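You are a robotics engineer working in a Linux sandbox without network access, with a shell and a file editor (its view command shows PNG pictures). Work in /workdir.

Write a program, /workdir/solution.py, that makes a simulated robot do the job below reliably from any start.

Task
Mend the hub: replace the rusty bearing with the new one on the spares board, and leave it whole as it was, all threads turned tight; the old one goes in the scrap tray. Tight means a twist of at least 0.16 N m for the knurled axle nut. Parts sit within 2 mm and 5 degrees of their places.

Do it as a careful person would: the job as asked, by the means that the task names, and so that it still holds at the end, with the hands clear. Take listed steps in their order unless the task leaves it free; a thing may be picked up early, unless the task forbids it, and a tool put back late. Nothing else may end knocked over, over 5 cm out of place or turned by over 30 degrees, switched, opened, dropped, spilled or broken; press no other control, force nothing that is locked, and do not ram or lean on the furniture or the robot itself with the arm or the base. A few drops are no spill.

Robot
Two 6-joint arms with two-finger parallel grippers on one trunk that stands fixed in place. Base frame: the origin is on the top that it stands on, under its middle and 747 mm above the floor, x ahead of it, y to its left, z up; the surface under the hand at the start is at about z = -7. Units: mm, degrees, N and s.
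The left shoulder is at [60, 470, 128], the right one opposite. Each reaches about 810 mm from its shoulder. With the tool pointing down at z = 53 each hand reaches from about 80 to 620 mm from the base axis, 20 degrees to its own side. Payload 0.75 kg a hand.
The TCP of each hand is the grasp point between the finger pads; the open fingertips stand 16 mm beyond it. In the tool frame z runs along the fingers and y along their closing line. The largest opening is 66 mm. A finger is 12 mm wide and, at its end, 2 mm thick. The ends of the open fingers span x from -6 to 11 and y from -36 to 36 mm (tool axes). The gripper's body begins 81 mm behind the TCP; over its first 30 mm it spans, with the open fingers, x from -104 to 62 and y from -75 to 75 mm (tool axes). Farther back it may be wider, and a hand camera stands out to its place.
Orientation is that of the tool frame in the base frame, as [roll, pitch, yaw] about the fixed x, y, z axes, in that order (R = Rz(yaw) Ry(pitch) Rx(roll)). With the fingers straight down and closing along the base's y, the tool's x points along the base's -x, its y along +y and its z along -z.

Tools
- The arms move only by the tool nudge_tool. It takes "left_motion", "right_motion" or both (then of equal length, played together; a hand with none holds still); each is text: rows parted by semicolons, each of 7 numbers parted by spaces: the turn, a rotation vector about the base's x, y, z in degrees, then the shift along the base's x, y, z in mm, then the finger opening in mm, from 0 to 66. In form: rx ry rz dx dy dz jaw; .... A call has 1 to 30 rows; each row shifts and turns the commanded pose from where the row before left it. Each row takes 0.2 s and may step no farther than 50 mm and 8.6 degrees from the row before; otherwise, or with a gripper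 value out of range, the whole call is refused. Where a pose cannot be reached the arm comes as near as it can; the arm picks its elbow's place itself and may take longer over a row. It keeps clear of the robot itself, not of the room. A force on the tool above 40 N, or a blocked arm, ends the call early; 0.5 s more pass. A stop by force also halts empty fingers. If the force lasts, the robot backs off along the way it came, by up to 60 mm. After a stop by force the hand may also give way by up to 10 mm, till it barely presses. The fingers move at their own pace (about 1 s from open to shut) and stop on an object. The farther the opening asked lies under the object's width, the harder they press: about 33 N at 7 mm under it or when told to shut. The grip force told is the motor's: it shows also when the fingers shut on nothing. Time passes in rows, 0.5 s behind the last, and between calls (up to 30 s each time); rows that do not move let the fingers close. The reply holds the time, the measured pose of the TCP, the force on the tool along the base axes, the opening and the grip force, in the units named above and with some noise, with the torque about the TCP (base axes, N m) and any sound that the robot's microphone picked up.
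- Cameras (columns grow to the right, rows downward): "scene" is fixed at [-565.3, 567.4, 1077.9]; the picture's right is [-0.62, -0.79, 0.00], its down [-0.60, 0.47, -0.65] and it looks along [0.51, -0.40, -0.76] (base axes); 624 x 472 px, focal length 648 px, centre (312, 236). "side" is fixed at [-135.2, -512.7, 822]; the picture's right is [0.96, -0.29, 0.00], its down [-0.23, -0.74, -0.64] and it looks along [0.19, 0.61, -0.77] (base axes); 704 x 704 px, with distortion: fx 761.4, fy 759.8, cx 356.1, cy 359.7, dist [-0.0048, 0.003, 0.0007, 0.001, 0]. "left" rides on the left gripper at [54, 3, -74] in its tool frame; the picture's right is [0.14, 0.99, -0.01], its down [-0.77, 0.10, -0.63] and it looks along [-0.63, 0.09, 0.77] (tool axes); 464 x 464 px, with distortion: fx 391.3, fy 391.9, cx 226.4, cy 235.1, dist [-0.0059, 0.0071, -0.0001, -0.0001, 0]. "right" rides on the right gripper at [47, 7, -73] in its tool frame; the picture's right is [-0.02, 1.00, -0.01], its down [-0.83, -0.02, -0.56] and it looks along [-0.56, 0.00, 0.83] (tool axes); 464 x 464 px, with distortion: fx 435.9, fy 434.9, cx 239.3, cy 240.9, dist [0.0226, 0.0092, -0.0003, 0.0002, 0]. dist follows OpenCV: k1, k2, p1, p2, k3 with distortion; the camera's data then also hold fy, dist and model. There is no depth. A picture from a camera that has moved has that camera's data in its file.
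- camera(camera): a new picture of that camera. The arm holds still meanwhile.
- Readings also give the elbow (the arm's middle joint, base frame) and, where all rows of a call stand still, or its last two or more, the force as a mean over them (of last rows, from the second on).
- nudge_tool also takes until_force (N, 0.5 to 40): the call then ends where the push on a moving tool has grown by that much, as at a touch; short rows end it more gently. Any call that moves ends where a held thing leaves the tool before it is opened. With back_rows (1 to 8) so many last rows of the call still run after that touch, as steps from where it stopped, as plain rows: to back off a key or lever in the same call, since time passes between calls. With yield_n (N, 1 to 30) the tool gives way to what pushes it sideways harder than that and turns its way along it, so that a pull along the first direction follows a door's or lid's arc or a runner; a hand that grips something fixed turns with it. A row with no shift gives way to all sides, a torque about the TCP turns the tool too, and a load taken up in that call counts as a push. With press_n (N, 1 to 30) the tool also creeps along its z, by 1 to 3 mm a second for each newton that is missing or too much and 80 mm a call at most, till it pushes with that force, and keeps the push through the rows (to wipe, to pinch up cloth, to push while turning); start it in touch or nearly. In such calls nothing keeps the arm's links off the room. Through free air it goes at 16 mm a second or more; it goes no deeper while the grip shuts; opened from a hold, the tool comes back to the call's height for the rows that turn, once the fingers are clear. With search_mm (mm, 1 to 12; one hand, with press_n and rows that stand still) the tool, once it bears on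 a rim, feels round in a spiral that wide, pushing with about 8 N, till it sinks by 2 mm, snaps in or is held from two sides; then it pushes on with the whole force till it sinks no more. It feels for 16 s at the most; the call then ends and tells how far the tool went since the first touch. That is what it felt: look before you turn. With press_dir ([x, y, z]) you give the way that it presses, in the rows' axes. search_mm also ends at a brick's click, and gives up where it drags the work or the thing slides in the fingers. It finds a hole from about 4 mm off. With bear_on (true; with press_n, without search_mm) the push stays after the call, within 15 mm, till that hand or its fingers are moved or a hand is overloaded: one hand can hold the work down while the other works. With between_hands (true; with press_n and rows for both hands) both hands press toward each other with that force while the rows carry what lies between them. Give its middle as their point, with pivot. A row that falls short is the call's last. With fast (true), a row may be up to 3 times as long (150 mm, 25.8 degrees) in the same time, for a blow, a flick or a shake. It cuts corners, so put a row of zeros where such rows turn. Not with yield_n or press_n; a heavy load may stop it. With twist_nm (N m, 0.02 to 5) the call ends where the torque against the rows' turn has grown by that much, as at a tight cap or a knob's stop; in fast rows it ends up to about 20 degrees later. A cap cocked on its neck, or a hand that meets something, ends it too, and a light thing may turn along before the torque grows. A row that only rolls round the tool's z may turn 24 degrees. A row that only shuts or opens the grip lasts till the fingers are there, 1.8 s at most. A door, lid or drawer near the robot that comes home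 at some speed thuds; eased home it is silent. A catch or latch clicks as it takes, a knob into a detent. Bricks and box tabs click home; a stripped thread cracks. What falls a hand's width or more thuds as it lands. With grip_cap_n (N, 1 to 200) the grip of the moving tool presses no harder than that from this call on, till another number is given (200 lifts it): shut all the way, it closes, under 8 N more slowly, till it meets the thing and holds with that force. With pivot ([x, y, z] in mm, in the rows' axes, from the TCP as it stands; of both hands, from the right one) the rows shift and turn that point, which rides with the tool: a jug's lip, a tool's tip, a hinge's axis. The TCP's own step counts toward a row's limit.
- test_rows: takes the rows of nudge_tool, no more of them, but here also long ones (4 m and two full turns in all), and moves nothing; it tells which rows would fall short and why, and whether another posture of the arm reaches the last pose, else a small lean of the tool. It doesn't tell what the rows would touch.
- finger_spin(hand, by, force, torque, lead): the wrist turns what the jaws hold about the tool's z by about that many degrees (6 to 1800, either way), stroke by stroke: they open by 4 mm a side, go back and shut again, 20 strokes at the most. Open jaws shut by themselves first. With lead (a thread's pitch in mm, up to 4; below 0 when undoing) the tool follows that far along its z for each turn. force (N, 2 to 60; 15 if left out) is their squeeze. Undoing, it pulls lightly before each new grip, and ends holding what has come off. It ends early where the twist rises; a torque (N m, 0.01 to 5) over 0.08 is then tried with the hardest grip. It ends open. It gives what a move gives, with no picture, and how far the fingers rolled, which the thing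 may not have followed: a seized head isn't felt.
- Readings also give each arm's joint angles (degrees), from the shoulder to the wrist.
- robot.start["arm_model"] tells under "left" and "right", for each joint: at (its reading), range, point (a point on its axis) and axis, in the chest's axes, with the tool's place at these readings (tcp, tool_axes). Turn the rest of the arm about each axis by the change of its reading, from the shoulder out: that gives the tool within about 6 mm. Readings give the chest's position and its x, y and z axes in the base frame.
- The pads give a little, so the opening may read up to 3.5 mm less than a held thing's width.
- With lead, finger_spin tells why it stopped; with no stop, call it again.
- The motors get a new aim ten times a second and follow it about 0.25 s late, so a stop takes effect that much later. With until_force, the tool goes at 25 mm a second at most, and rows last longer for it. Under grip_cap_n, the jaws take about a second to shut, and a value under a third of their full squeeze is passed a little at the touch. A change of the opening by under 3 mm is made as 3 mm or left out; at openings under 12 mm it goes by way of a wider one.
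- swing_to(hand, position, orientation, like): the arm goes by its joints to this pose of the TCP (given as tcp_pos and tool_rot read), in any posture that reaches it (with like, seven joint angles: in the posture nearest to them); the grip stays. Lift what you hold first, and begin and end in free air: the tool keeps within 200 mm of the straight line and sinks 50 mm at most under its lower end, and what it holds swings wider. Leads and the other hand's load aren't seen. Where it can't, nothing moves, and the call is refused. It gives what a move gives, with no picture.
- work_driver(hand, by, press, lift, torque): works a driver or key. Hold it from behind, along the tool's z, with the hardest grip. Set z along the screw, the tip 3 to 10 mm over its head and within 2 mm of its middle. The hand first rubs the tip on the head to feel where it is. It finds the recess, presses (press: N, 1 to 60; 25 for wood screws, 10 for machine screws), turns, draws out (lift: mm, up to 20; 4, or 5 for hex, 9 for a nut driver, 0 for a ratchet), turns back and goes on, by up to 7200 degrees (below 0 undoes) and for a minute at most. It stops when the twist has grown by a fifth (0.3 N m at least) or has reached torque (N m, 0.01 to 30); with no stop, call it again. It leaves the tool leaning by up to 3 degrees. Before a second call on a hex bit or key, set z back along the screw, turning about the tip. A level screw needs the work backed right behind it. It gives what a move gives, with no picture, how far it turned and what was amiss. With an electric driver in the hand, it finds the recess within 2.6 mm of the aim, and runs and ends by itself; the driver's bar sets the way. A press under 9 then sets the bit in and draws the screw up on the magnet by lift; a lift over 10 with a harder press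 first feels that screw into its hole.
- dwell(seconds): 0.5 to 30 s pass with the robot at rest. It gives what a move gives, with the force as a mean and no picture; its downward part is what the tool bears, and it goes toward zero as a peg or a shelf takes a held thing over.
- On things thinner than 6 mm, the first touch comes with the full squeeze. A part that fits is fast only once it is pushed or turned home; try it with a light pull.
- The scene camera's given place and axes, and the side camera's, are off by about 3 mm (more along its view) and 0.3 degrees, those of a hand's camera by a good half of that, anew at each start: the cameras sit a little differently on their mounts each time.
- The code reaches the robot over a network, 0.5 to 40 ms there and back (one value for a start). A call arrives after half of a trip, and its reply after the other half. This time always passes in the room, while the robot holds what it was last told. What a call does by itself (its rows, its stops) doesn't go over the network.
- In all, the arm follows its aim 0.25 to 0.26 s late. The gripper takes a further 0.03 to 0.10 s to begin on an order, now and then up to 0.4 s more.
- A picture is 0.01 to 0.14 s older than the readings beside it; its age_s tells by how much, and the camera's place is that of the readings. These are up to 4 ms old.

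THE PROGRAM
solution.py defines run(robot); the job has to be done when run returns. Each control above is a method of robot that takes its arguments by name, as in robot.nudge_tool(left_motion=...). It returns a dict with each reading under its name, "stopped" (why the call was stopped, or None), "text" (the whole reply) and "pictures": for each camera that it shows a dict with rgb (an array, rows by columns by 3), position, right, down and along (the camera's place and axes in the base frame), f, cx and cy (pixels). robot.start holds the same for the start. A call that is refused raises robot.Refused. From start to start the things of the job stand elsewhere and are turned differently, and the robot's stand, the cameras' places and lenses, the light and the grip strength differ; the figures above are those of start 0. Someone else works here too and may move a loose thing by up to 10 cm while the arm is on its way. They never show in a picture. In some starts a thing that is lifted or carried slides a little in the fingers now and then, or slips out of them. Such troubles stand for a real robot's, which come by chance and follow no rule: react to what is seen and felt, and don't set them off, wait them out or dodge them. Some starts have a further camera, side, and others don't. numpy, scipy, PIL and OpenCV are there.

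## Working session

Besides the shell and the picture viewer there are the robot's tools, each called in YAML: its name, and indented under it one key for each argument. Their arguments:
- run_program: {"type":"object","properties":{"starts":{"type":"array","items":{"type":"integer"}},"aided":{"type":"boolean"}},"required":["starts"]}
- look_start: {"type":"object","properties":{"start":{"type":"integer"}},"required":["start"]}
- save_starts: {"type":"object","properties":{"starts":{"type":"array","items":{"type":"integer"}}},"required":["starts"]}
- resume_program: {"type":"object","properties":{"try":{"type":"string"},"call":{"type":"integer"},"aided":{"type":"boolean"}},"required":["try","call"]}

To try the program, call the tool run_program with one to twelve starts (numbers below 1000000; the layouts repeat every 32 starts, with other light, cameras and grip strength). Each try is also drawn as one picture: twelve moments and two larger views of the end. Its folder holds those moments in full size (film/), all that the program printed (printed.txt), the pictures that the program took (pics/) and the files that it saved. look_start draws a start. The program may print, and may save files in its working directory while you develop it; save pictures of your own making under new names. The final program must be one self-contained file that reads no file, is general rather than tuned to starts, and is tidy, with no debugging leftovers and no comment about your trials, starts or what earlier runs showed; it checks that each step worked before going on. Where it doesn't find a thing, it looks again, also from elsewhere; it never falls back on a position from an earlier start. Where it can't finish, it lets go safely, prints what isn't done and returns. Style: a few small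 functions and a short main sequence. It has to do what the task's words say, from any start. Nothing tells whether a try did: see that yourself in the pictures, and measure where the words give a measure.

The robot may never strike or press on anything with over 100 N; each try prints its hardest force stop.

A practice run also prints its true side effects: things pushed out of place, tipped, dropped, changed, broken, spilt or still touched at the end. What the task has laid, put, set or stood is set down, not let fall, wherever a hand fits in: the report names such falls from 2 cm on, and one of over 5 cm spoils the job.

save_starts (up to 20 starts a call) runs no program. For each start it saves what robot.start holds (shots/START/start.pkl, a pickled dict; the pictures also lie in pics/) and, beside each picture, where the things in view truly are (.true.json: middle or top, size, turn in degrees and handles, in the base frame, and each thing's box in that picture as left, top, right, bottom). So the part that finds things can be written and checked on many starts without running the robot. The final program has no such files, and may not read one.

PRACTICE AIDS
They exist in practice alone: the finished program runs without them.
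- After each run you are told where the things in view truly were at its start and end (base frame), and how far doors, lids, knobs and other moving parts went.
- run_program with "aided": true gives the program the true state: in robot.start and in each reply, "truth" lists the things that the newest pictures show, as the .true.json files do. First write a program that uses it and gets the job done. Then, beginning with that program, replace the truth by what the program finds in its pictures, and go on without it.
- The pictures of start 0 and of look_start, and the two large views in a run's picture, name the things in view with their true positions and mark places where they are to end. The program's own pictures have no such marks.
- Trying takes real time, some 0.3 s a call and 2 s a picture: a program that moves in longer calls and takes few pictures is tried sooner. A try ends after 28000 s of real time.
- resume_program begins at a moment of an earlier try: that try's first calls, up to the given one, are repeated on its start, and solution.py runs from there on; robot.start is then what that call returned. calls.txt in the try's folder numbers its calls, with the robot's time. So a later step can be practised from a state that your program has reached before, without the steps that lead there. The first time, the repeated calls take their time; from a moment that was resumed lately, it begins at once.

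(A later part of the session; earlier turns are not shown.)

```bash
cd /workdir && cat src/c_arm.py src/d_bench.py src/y_debug.py dev/m1.py dev/build.sh dev/t0.py dev/last.sh dev/mont.py
```

```text
# ---------------------------------------------------------------- moving

PINCH = 12                                                  # from the TCP to the pinch point
SAG = np.radians([0, 0.6, 0.4, 0.4, 0.4, 0]) / 300          # of each joint, per mm of lever
FRICTION = np.radians([0.12, 0, 0.42, 0.13, 0.2, 0.18])     # how far a joint's aim must lead to move it
LOADED = np.radians([0, 0.0016, 0, 0, 0, 0])                # and how much more per mm of lever
LIMITS = np.radians([[-170, -88, 14, -100, -100, -168], [170, 78, 165, 100, 122, 168]])
HAND = np.array([(0, 0, -127, 38), (0, 0, -172, 40), (0, 0, -212, 45), (0, 50, -112, 30), (0, -50, -112, 30),
                 (55, 5, -91, 13), (-50, 0, -134, 16), (-84, 0, -129, 30)])     # spheres: x, y, z, radius
FINGER = np.array([(13, 10, -57, 15), (-13, 10, -57, 15), (0, 5, -24, 13), (0, 2, -4, 4)])
FINGER_CORNERS = np.array([(5, -0.5, 4.5), (-4, -0.5, 4.5), (5, 3, 4.5), (28, -0.5, -56), (-28, -0.5, -56),
                           (28, 20, -56)])


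class Arm:
    """One arm: its kinematics with their calibration, and moves that allow for sag and joint friction."""

    def __init__(self, robot, hand):
        self.robot, self.hand = robot, hand
        model = robot.start['arm_model'][hand]
        joints = np.array([model['point'][k] for k in (1, 3, 5)] + [model['tcp']])
        self.shoulder = joints[0] + robot.start['chest position']
        self.links = norm(np.diff(joints, axis=0), axis=1) + [0, 0, PINCH]
        self.offset, self.base, self.trim = np.zeros(6), np.array([0, 0, 4.]), np.zeros(6)
        self.jaw, self.load, self.hold = 66, None, None
        self.read(robot.start)
        self.mount = inv(self.reading) @ camera_pose(robot.start['pictures'][hand])
        self.goal, self.aim = self.joints, raised(self.reading, 2)

    def chain(self, joints):
        """The elbow's place and the tool's pose as the motors read them."""
        upper, fore = Rotation.from_euler('ZY', [joints[:2], [joints[0], joints[1] + joints[2]]]).as_matrix()
        tool = fore @ Rotation.from_euler('ZYZ', joints[3:]).as_matrix()
        elbow = self.shoulder + upper[:, 2] * self.links[0]
        return elbow, frame(elbow + fore[:, 2] * self.links[1] + tool[:, 2] * self.links[2], tool)

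    def solve(self, pose):
        """The inverse of chain."""
        upper, fore, hand = self.links
        x, y, z = pose[:3, 3] - pose[:3, 2] * hand - self.shoulder
        bend = np.arccos(np.clip((x * x + y * y + z * z - upper ** 2 - fore ** 2) / (2 * upper * fore), -1, 1))
        lean = np.arctan2(np.hypot(x, y), z) - np.arctan2(fore * np.sin(bend), upper + fore * np.cos(bend))
        wrist = Rotation.from_euler('ZY', [np.arctan2(y, x), lean + bend]).as_matrix().T @ pose[:3, :3]
        twist = (np.arctan2(wrist[1, 2], wrist[0, 2]) + np.pi / 2) % np.pi - np.pi / 2
        wrist = turn([0, 0, -twist]) @ wrist
        return np.array([np.arctan2(y, x), lean, bend, twist,
                         np.arctan2(wrist[0, 2], wrist[2, 2]), np.arctan2(wrist[1, 0], wrist[1, 1])])

    def pose_at(self, joints):
        return frame(self.base) @ self.chain(joints + self.offset)[1]

    def joints_for(self, pose):
        return self.solve(frame(-self.base) @ pose) - self.offset

    @property
    def pose(self):
        return self.pose_at(self.joints)

    def heading(self, place):
        return np.degrees(np.arctan2(place[1] - self.shoulder[1], place[0] - self.shoulder[0]))

    def spheres(self, joints, jaw):
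        """Spheres that cover the forearm, the hand and the fingers."""
        elbow, pose = self.chain(joints + self.offset)
        balls = np.vstack([HAND] + [(FINGER + [0, jaw / 2, 0, 0]) * [1, side, 1, 1] for side in (1, -1)])
        balls[:, :3] = apply(pose, balls[:, :3])
        forearm = np.linspace([*elbow, 45], balls[2], 6)[:-1]
        return np.vstack([forearm, balls]) + [*self.base, 0]

    def read(self, reply):
        rotation = Rotation.from_euler('xyz', reply[self.hand + '_tool_rot'], degrees=True).as_matrix()
        self.reading = frame(reply[self.hand + '_tcp_pos'], rotation) @ frame([0, 0, PINCH])
        self.joints = self.solve(self.reading)
        self.width, self.squeeze = reply[self.hand + '_grip_width'], reply[self.hand + '_finger_force']
        self.twist = reply[self.hand + '_moment'][2]
        self.reply = reply  #D

    def play(self, path, rest=0, **options):
        """Run through a list of joint goals and then some rows at rest; tells whether nothing stopped it."""
        rows, tcp = [], frame([0, 0, -PINCH])
        path = [self.goal] + list(path)
        for index, joints in enumerate(path):
            way = np.clip((path[min(index + 2, len(path) - 1)] - self.goal) / np.radians(0.08), -1, 1)
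            lever = np.array([self.chain(joints + step)[1][2, 3] for step in np.eye(6) / 1000])
            lever = 1000 * (lever - self.chain(joints)[1][2, 3])
            aim = self.chain(joints + self.trim + SAG * lever + (FRICTION + LOADED * abs(lever)) * way)[1]
            step = gap(aim @ tcp, self.aim @ tcp)
            rows.append([*np.degrees(step[3:]), *step[:3], self.jaw])
            self.goal, self.aim = joints, aim
        rows += [[0] * 6 + [self.jaw]] * rest
        for first in range(0, len(rows), 30):
            text = ';'.join(' '.join(f'{value:.4f}' for value in row) for row in rows[first:first + 30])
            reply = self.robot.nudge_tool(**{self.hand + '_motion': text}, **options)
            self.read(reply)
            heard(self, reply)  #D
            if reply['stopped']:
                self.goal, self.aim = self.joints, self.reading
                return False
        return True

    def line(self, pose, step, start=None):
        """Joint goals along the straight line to a pose."""
        start = self.pose_at(self.goal) if start is None else start
        way = gap(pose, start)
        count = int(max(norm(way[:3]) / step, norm(way[3:]) / np.radians(6))) + 1
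        return [self.joints_for(shifted(start, way * share)) for share in np.linspace(0, 1, count + 1)[1:]]

    def move(self, pose, step=20, learn=(0, 0), **options):
        """Go straight to a pose, first taking up shares of the present error: sideways, and in height."""
        goal = self.pose_at(self.goal)
        error = gap(goal, self.pose) * np.r_[learn[0], learn[0], learn[1], [learn[0] / 2] * 3]
        self.trim = np.clip(self.trim + self.joints_for(shifted(goal, error)) - self.joints_for(goal), -0.04, 0.04)
        return self.play(self.line(pose, step), **options)

    def settle(self, pose, within=0.6, step=20):
        """Go to a pose through free air and correct the arrival from the readings."""
        self.move(pose, step)
        for attempt in range(6):
            error = gap(pose, self.pose)[:3]
            if norm(error * [1, 1, 0.5]) < within * (1 + attempt / 8):
                break
            self.move(pose, learn=[0.9 if norm(error) > 3 else 0.5] * 2)
        note('   settle', attempt, gap(self.pose, pose)[:3], level=2)  #D

    def creep(self, pose, give=4, steer=0.5):
        """Inch up or down to a pose till the arm falls behind by more than give; returns the height left."""
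        start = self.pose[2, 3] - pose[2, 3]
        way = -np.sign(start)
        for height in start + way * np.arange(1.5, abs(start) + give + 1.5, 1.5):
            went = self.move(raised(pose, height), learn=(steer, 0))
            left = way * (pose[2, 3] - self.pose[2, 3])
            if not went or left < 0.3 or left + way * height > give:
                break
        note('   creep', round(start, 1), 'left', round(left, 1), 'aim', round(height, 1), gap(self.pose, pose)[:2], level=2)  #D
        return left

    def grip(self, jaw):
        self.jaw = min(jaw, 66)
        self.play([], rest=2)

    def roll(self, angle, rise=0, step=24, **options):
        """Turn the last joint to an angle, while the tool rises."""
        end = self.joints_for(raised(self.pose_at(self.goal), rise))
        end[5] = np.radians(angle)
        count = int(np.degrees(abs(end[5] - self.goal[5])) / step) + 1
        return self.play(np.linspace(self.goal, end, count + 1)[1:], fast=step > 8, **options)

    def view(self):
        fingers = [apply(self.pose, (FINGER_CORNERS + [0, self.width / 2, 0]) * [1, side, 1]) for side in (1, -1)]
        picture = self.robot.camera(camera=self.hand)['pictures'][self.hand]
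        return View(picture, self.pose @ self.mount, fingers)


# ---------------------------------------------------------------- the bench and ways across it

CELL = 4
CELLS = np.stack(np.meshgrid(np.arange(-700, 700, CELL), np.arange(-700, 700, CELL), [0], indexing='ij'), -1)[:, :, 0]
TRUNK = np.array([(0, 0, 25, 58), (0, 0, 75, 40)] + [(22 - 0.3 * z, 0, z, 26) for z in range(110, 700, 20)])


class Bench:
    """What is known of the table, the hub on it and the parts that are off the hub."""

    def __init__(self, robot):
        self.robot, self.arms = robot, [Arm(robot, 'left'), Arm(robot, 'right')]
        self.worker, self.helper = self.arms
        self.hub, self.size = None, 1.
        self.stack, self.loose = [], []
        self.bare, self.white = np.zeros((2, *CELLS.shape[:2]), bool)

    def overview(self):
        """Fresh pictures of the fixed cameras, entered in the map of bare table and of the tall white leaflet."""
        pictures = [self.robot.camera(camera=name)['pictures'][name]
                    for name in self.robot.start['pictures'] if name not in ('left', 'right')]
        views = [View(picture, raised(camera_pose(picture), 4)) for picture in pictures]
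        for view in views:
            self.chart(view)
        return views

    def chart(self, view):
        pixels = view.project(CELLS)
        red, blue, light, seen = (view.sample(image, pixels) for image in (*view.hues, view.clear))
        green = (seen > 0.9) & (red < -0.15) & (blue < 0.2) & (norm(CELLS, axis=2) < 450)
        if green.sum() > 500:
            table = [np.median(image[green]) for image in (red, blue, light)]
            self.bare |= ndimage.binary_opening((seen > 0.9) & (red < 0.6 * table[0]) & (abs(blue - table[1]) < 0.14)
                                                & (light > table[2] - 0.7), iterations=2)
            self.white |= ndimage.binary_opening((red > 0.5 * table[0]) & (abs(blue) < 0.3) & (light > table[2] + 0.2),
                                                 iterations=4)
        card = ndimage.binary_closing(self.white, iterations=15)
        self.inside_card = CELL * (ndimage.distance_transform_edt(card) - ndimage.distance_transform_edt(~card))

    def obstacles(self, arm, spare=()):
        """Spheres round the trunk, the other arm, the hub and the loose parts, except those to spare."""
        other = self.arms[arm is self.arms[0]]
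        balls = [TRUNK, other.spheres(other.joints, other.width)]
        balls += [[(*each.shoulder[:2], 50, 70), (*each.shoulder[:2], 140, 55)] for each in self.arms]
        if self.hub is not None and AXLE not in spare:
            balls.append([(*self.hub[:2], z * self.size, r) for z, r in ((-45, 85), (60, 32), (105, 32), (140, 20))])
        for part in self.loose:
            if part not in spare:
                balls.append([(*part.pose[:2, 3], part.height * self.size - part.radius / 2, part.radius + 4)])
        return np.vstack(balls)

    def clearance(self, arm, path, obstacles, jaw=None):
        """The least room in mm that the arm and its load have along a list of joint goals."""
        room = []
        for joints in path:
            balls = arm.spheres(joints, jaw or arm.jaw)
            room += [3 * np.degrees(np.minimum(joints - LIMITS[0], LIMITS[1] - joints).min()),
                     abs(arm.shoulder[1]) + 55 - abs(balls[0, 1]), (balls[:13, 2] - balls[:13, 3]).min() - 10]
            if arm.load:
                lowest = apply(arm.pose_at(joints) @ arm.hold, [0, 0, arm.load.radius / 2])
                balls = np.vstack([balls, [*lowest, arm.load.radius + 2]])
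            apart = norm(balls[:, None, :3] - obstacles[:, :3], axis=2) - balls[:, 3:] - obstacles[:, 3]
            inside = ndimage.map_coordinates(self.inside_card, (balls[:, :2].T + 700) / CELL, order=0, mode='nearest')
            over_card = np.maximum(balls[:, 2] - 275, 0.4 * balls[:, 2] - 0.9 * inside) - balls[:, 3]
            room += [apart.min(), over_card.min()]
        return min(room)

    def posture(self, arm, poses, spare=(), jaw=None, rise=50):
        """Of tool poses in order of liking, the first with ample room there and above, else the roomiest."""
        obstacles, best = self.obstacles(arm, spare), (None, -np.inf)
        for pose in poses:
            room = self.clearance(arm, [arm.joints_for(raised(pose, z)) for z in {0, rise}], obstacles, jaw)
            if room > best[1] + 2:
                best = pose, room
            if room > 20:
                break
        return best

    def travel(self, arm, pose, within=1.5):
        """Take the arm to a pose by the lowest way that is clear."""
        start, obstacles, best = arm.pose_at(arm.goal), self.obstacles(arm), (None, -np.inf)
        ends = self.clearance(arm, [arm.goal, arm.joints_for(pose)], obstacles)
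        for lift, drop in sorted(product((0, 40, 90, 150, 220), repeat=2), key=sum):
            first, last = raised(start, lift), raised(pose, drop)
            corners = np.array([arm.joints_for(first), arm.joints_for(last)])
            sweep = [arm.chain(joints)[1] for joints in np.linspace(*corners, 9)]
            steps = np.array([gap(*pair) for pair in zip(sweep[1:], sweep)])
            count = int(8 * max(norm(steps[:, :3], axis=1).max() / 30, norm(steps[:, 3:], axis=1).max() / 0.115)) + 1
            path = (arm.line(first, 25) + list(np.linspace(*corners, count + 1)[1:]) + arm.line(pose, 25, last))
            room = self.clearance(arm, path, obstacles)
            if room > best[1] + 2:
                best = path, room
            if room > min(20, ends - 2):
                break
        note('   travel', arm.hand, pose[:3, 3], 'room', round(best[1]), 'ends', round(ends), len(best[0]), level=1 if best[1] < 5 else 2)  #D
        if not arm.play(best[0]):
            raise Trouble(f'the {arm.hand} arm was stopped on its way')
        if within:
            arm.settle(pose, within)

    def rest(self, arm):
        """Put the arm aside, ahead of its shoulder."""
        side = np.sign(arm.shoulder[1])
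        self.travel(arm, pointing(arm.shoulder + [270, -60 * side, 190], -12 * side), within=None)


def pointing(place, yaw, lean=0):
    """The tool pose that points down at a place, with the camera facing along yaw and lowered by lean."""
    return upright(place, yaw) @ frame(rotation=turn([0, np.radians(180 - lean), 0]))


def backed(arm, pose, distance):
    """The pose drawn back along the camera's line of sight through the pinch point."""
    return pose @ frame(distance * arm.mount[:3, 3] / norm(arm.mount[:3, 3]))


def sightings(views, part, height):
    """Places on the table where the fixed cameras see the part's colour, the likeliest first."""
    places = lattice((300, 440, 0), 5) + [120, 0, 0]
    score = sum(colour_match(view, part, frame([0, 0, height]), 1, places) ** 2 for view in views)
    found = []
    while score.max() > 0.04 and len(found) < 3:
        found.append(places[score.argmax()])
        score[norm(places - found[-1], axis=1) < 50] = 0
    return found


# ---------------------------------------------------------------- calibration

def adjust(bench, arm, mount, looks):
    """Fit the joint offsets, the camera's mount and the parts' size so that all looks at the shell agree."""
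    spread = np.r_[np.radians([0.4, 0.7, 0.7, 3, 3, 3]), [30] * 3, [1.5] * 3, np.radians([0.2] * 3),
                   0.06 if arm is bench.worker else 1e-6]
    size = 1 if arm is bench.worker else bench.size

    def misfit(change):
        values = change * spread
        arm.offset, arm.base, arm.mount = values[:6], values[6:9], shifted(mount, values[9:15])
        bench.size = size + values[15]
        errors = [change, [(arm.base[2] - 4) / 8]]
        for joints, middle, axis in looks:
            camera = arm.pose_at(joints) @ arm.mount
            error = apply(camera, middle * bench.size) - bench.hub - [0, 0, (SHELL.seat + 56) * bench.size]
            errors += [error @ camera[:3, :3] / [0.25, 0.25, norm(middle) / 250], (camera[:2, :3] @ axis) / 0.015]
        return np.concatenate(errors)

    left = misfit(least_squares(misfit, np.zeros(16), loss='soft_l1', f_scale=2).x)
    note(' adjust', np.degrees(arm.offset), arm.base, gap(arm.mount, mount)[:3], round(bench.size, 4), left[17:].reshape(-1, 5)[:, :3].ravel().round(1), level=1 if len(looks) > 3 else 2)  #D


def calibrate(bench, arm):
    """Look at the shell from several sides to learn where the hand and its camera truly are."""
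    mount, looks = arm.mount, []
    for distance, swing in ((165, 0), (100, -80), (90, 0), (100, 80), (180, 60), (130, -40), (220, 0), (130, 40)):
        if len(looks) == (6 if arm is bench.worker else 4) or (distance < 150 and not looks):
            continue
        middle = bench.hub + [0, 0, 110 * bench.size]
        pose, room = bench.posture(arm, (backed(arm, pointing(middle, arm.heading(middle) + swing + more, lean), distance)
                                         for more in (0, -20, 20, -45, 45) for lean in (0, 15, -15, 30)), rise=0)
        if room < 0:
            continue
        bench.travel(arm, pose, within=None)
        view, shell = arm.view(), upright(bench.hub + [0, 0, SHELL.seat * bench.size])
        shell = search(view, SHELL, shell, bench.size, 60, 40 if len(looks) < 3 else 8)
        shell = fit(view, SHELL, shell, bench.size, (10, 10, 10, 5), (8, 5, 3, 2, 2))
        score = match(view, SHELL, shell, bench.size)[0]
        shown(view, SHELL, shell, bench.size, 'cal')  #D
        if score > 0.2:
            seen = inv(view.pose) @ shell
            looks.append((arm.joints, apply(seen, [0, 0, 56 * bench.size]) / bench.size, seen[:3, 2]))
            adjust(bench, arm, mount, looks)
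    if len(looks) < 3:
        raise Trouble(f'the {arm.hand} camera does not find the hub')


import pickle, time, traceback  #D
np.set_printoptions(precision=2, suppress=True, linewidth=400)  #D
_files = {1: open('dbg.txt', 'w'), 2: open('all.txt', 'w')}; TRUTH = {}; STATE = dict(t=0, n=0, p=0, shown=[])  #D
def note(*a, level=1):  #D
    for k in range(level, 3): print('%d/%.0f' % (STATE['n'], STATE['t']), *a, file=_files[k], flush=True)  #D
def heard(arm, reply):  #D
    odd = [l for l in reply['text'].split('\n') if not l.startswith(('left_', 'right_', 'chest', 'time_s')) and 'joints allow' not in l]  #D
    if odd: note('  !', arm.hand, odd, arm.pose[:3, 3], reply[arm.hand + '_force'])  #D
def truth(*names):  #D
    return [(t['name'][:7], *[round(v) for v in t['centre']], t['tilt']) for t in TRUTH.get('now', []) if 'tilt' in t and any(n in t['name'] for n in names)]  #D
def shown(view, part, pose, size, tag, **more):  #D
    score = match(view, part, pose, size)[0]  #D
    STATE['shown'].append(dict(n=view.lens['n'], cam=view.pose, clear=np.packbits(view.clear > 0), part=vars(part).copy(), pose=pose, size=size, tag=tag, score=score, truth=TRUTH.get('now'), **more))  #D
    pickle.dump(STATE['shown'], open('shown.pkl', 'wb'))  #D
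    note('  see', tag, part.name, pose[:3, 3], np.degrees(pose[:2, 2]).round(1), round(float(score), 2), level=2)  #D
class Spy:  #D
    def __init__(self, robot):  #D
        self._r, self.start, self.Refused = robot, robot.start, robot.Refused; TRUTH['now'] = robot.start.get('truth', [])  #D
    def __getattr__(self, name):  #D
        def call(**k):  #D
            o = getattr(self._r, name)(**k); STATE['n'] += 1; STATE['t'] = o.get('time_s', STATE['t'])  #D
            if 'truth' in o: TRUTH['now'] = o['truth']  #D
            for p in o.get('pictures', {}).values(): p['n'] = STATE['p']; STATE['p'] += 1  #D
            return o  #D
        return call  #D
def run(robot):
    bench = Bench(Spy(robot)); t0 = time.time()
    st = [t for t in TRUTH['now'] if t['name'] == 'axle stand'][0]
    views = bench.overview()
    for arm in bench.arms: bench.rest(arm)
    views += bench.overview()
    cv2.imwrite('map.png', np.dstack([bench.inside_card > 0, bench.bare, bench.white])[::-1, ::-1].astype(np.uint8) * 255)
    bench.hub = sightings(views, SHELL, 54)[0] * 1.
    bench.worker, bench.helper = sorted(bench.arms, key=lambda arm: norm(arm.shoulder - bench.hub))
    note('hub', bench.hub, 'true', st['centre'], 'size', np.array(st['size']) / [120, 90, 148], st['foot_top_z'])
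    for arm in (bench.worker, bench.helper):
        calibrate(bench, arm)
        note('drift', gap(arm.pose, arm.reading)[:3], 'hub err', bench.hub[:2] - st['centre'][:2], time.time() - t0)
        bench.rest(arm)
cd /workdir; if [ -n "$1" ]; then cat src/[a-d]_*.py $(ls src/[e-w]_*.py 2>/dev/null) src/y_debug.py $1 > solution.py; else cat src/*.py > solution.py; fi; python3 -m py_compile solution.py
import sys,json,glob,pickle,time,os
sys.path.insert(0,'/workdir/dev')
for f in sorted(glob.glob('/workdir/src/[ab]_*.py')): exec(compile(open(f).read(),f,'exec'))
from mont import mont
np.set_printoptions(precision=2,suppress=True,linewidth=200)
def load(f):
    d=json.load(open(f[:-4]+'.json')); d['rgb']=cv2.imread(f)[:,:,::-1].copy(); return d
def draw(v,pts,scale=2,box=None,rot=True,mask=True,text=''):
    im=v.rgb[:,:,::-1].astype(np.uint8).copy()
    if mask: im[cv2.Canny((v.clear*255).astype(np.uint8),50,100)>0]=(255,255,0)
    im=cv2.resize(im,None,fx=scale,fy=scale,interpolation=cv2.INTER_CUBIC)
    for u,c in zip(pts,[(0,255,0),(0,255,255),(255,0,255)]):
        for x,y in u: cv2.circle(im,(int(round((x+.5)*scale-.5)),int(round((y+.5)*scale-.5))),1,c,-1)
    if box is not None:
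        cx,cy,h=[int(a*scale) for a in box]; im=cv2.copyMakeBorder(im,h,h,h,h,0)[max(cy,0):max(cy,0)+2*h,max(cx,0):max(cx,0)+2*h]
    im=cv2.rotate(im,cv2.ROTATE_180) if rot else im.copy()
    cv2.putText(im,text,(4,int(im.shape[0]/22)),0,im.shape[0]/800,(0,255,255),2)
    return im
d=$(ls -d /workdir/runs/* | tail -1); echo $d $(tail -1 $d/calls.txt); cat $d/dbg.txt | cut -c1-${W:-330}
ls $d/pics/*.png 2>/dev/null | grep -v 000_ | tail -${N:-12} > /tmp/fs; [ -s /tmp/fs ] && python3 /workdir/dev/mont.py ${1:-3} ${2:-464} $(cat /tmp/fs)
import sys,cv2,numpy as np,glob
def mont(files,cols=4,size=464,out='/workdir/tmp/m.png',rot=True):
    ims=[]
    for f in files:
        im=cv2.imread(f) if isinstance(f,str) else f
        if rot and im.shape[:2]==(464,464): im=cv2.rotate(im,cv2.ROTATE_180)
        k=size/max(im.shape[:2]); im=cv2.resize(im,None,fx=k,fy=k,interpolation=cv2.INTER_AREA if k<1 else cv2.INTER_CUBIC)
        b=np.zeros((size,size,3),np.uint8); b[:im.shape[0],:im.shape[1]]=im[:size,:size]
        if isinstance(f,str): cv2.putText(b,f.split('/')[-1][:-4],(4,16),0,0.5,(0,255,255),1)
        ims.append(b)
    while len(ims)%cols: ims.append(np.zeros_like(ims[0]))
    cv2.imwrite(out,np.vstack([np.hstack(ims[i:i+cols]) for i in range(0,len(ims),cols)]))
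if __name__=='__main__':
    mont(sys.argv[3:],int(sys.argv[1]),int(sys.argv[2]))
```

```bash
cd /workdir && ls runs; for r in 010 012 013 014 016 017 018 019 021; do d=$(ls -d runs/${r}_*); echo $d $(ls $d/pics/*.png | grep -v 000_ | wc -l); done; cat dev/e19.py | head -80; cat shots/0/*.true.json 2>/dev/null | head -c 3000; ls shots/0 shots/0/pics
```

```text
003_start0
004_start0
005_start0
006_start0
007_start0
008_start0
008_start1
008_start2
008_start3
008_start4
008_start5
009_start0
010_start0
011_start0
012_start0
013_start0
014_start0
015_start0
016_start0
017_start0
018_start0
019_start0
020_start0
020_start1
020_start2
021_start0
022_start0
023_start0
024_start0
024_start8
025_start1
025_start10
025_start17
025_start2
025_start26
025_start29
025_start4
025_start8
runs/010_start0 6
runs/012_start0 9
runs/013_start0 7
runs/014_start0 13
runs/016_start0 8
runs/017_start0 9
runs/018_start0 7
runs/019_start0 15
runs/021_start0 4
def run(robot):
    a = arm0(robot); Z = -7.3; S = .989; H = np.array([117, -12.]); z = 148 * S - 1.7
    for i in range(9):
        a.grip(36); roll(a, -165)
        R = a.pose[:3, :3]; yaw = np.degrees(np.arctan2(-R[1, 0], -R[0, 0]))
        settle(a, down([*H, Z + z + 2 + 16], yaw), .7, 6)
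        a.grip(22.5); o = roll(a, 165, -1.8, twist_nm=.2); z = max(z - 1.83, 137 * S)
        a.show('stroke %d q %.0f' % (i, np.degrees(a.q[5])), 'nut', 'stand')
        if o['stopped']: break
    for jaw in (22.5, 20, 16):
        a.grip(36); roll(a, -60)
        R = a.pose[:3, :3]; yaw = np.degrees(np.arctan2(-R[1, 0], -R[0, 0]))
        settle(a, down([*H, Z + 137 * S + 2 + 16], yaw), .7, 6); a.grip(jaw)
        for to in (-58, -56, -54, -51, -47, -42, -35):
            roll(a, to, per=1); dbg(jaw, to, np.degrees(a.q[5]).round(1), a.o['right_moment'], a.o['right_finger_force'], tb(a, 'nut'), tb(a, 'stand'), [l for l in a.o['text'].split('\n') if not l.startswith(('left_', 'right_', 'chest', 'time_s'))])
shots/0:
pics
start.pkl

shots/0/pics:
000_left.json
000_left.png
000_left.true.json
000_right.json
000_right.png
000_right.true.json
000_scene.json
000_scene.png
000_scene.true.json
000_side.json
000_side.png
000_side.true.json
```

View /workdir/start0/pics/000_side.png

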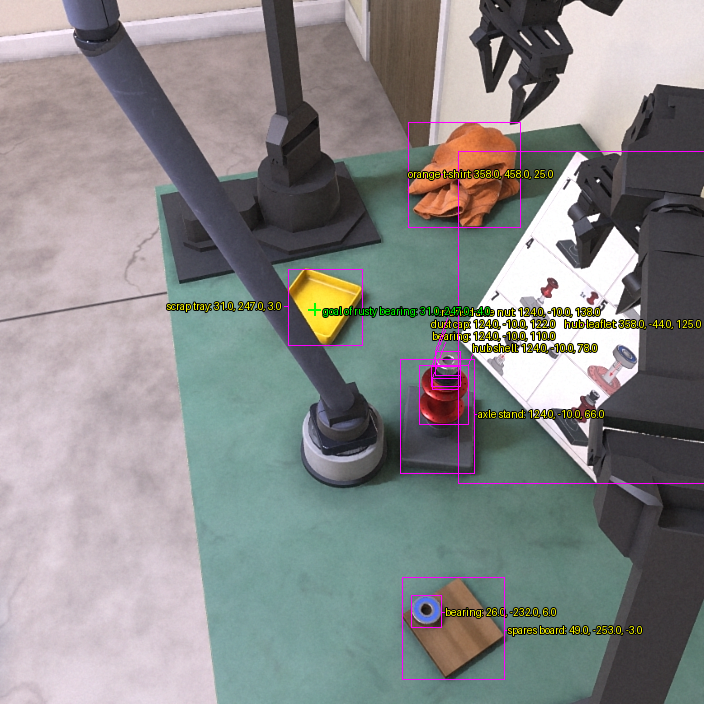

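```bash
cd /workdir && python3 dev/mont.py 6 300 $(ls runs/01[0234]_start0/pics/*.png | grep -v 000_ ) && cp tmp/m.png tmp/m1.png && python3 dev/mont.py 6 300 $(ls runs/01[6789]_start0/pics/*.png | grep -v 000_ ); cat shots/0/pics/000_side.true.json | head -c 2500
```

```text
{"time_s": 0.0, "things": [{"name": "axle stand", "centre": [124.0, -10.0, 66.0], "size": [119.0, 89.0, 147.0], "yaw": -114.0, "tilt": 0, "foot_top_z": [-7.0, 139.0], "box": [400, 359, 474, 473]}, {"name": "bearing", "centre": [26.0, -232.0, 6.0], "size": [32.0, 31.0, 10.0], "yaw": -92.0, "tilt": 0, "foot_top_z": [1.0, 11.0], "box": [411, 595, 441, 627]}, {"name": "hub shell", "centre": [124.0, -10.0, 78.0], "size": [55.0, 55.0, 63.0], "yaw": -114.0, "tilt": 0, "foot_top_z": [46.0, 109.0], "box": [419, 365, 468, 424]}, {"name": "bearing", "centre": [124.0, -10.0, 110.0], "size": [32.0, 31.0, 10.0], "yaw": -114.0, "tilt": 0, "foot_top_z": [105.0, 115.0], "box": [432, 378, 458, 389]}, {"name": "dust cap", "centre": [124.0, -10.0, 122.0], "size": [34.0, 34.0, 13.0], "yaw": -114.0, "tilt": 0, "foot_top_z": [115.0, 128.0], "box": [431, 366, 460, 386]}, {"name": "knurled axle nut", "centre": [124.0, -10.0, 138.0], "size": [27.0, 25.0, 12.0], "yaw": 176.0, "tilt": 0, "foot_top_z": [132.0, 144.0], "box": [435, 351, 460, 375]}, {"name": "scrap tray", "top": [31.0, 247.0, -4.0], "size": [89.0, 103.0], "yaw": 138.0}, {"name": "hub leaflet", "centre": [358.0, -44.0, 125.0], "size": [420.0, 193.0, 265.0], "yaw": -74.0, "tilt": 0, "foot_top_z": [-7.0, 258.0], "box": [458, 151, 720, 483]}, {"name": "orange t-shirt", "centre": [358.0, 458.0, 25.0], "corners": [[241.0, 414.0, 5.0], [332.0, 349.0, -2.0], [458.0, 525.0, -3.0], [365.0, 561.0, 3.0]], "top_z": 101.0, "own_corners": [[348.0, 544.0, -6.0], [362.0, 466.0,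 -6.0], [257.0, 415.0, -6.0], [435.0, 511.0, -6.0]], "lies_open": 0.21, "neck": [325.0, 370.0, -5.0], "box": [408, 122, 520, 227]}, {"name": "scrap tray", "centre": [31.0, 247.0, 3.0], "size": [99.0, 112.0, 21.0], "yaw": -42.0, "tilt": 0, "foot_top_z": [-7.0, 13.0], "box": [288, 269, 362, 345]}, {"name": "spares board", "centre": [49.0, -253.0, -3.0], "size": [79.0, 79.0, 8.0], "yaw": -74.0, "tilt": 0, "foot_top_z": [-7.0, 1.0], "box": [402, 577, 504, 679]}]}
```

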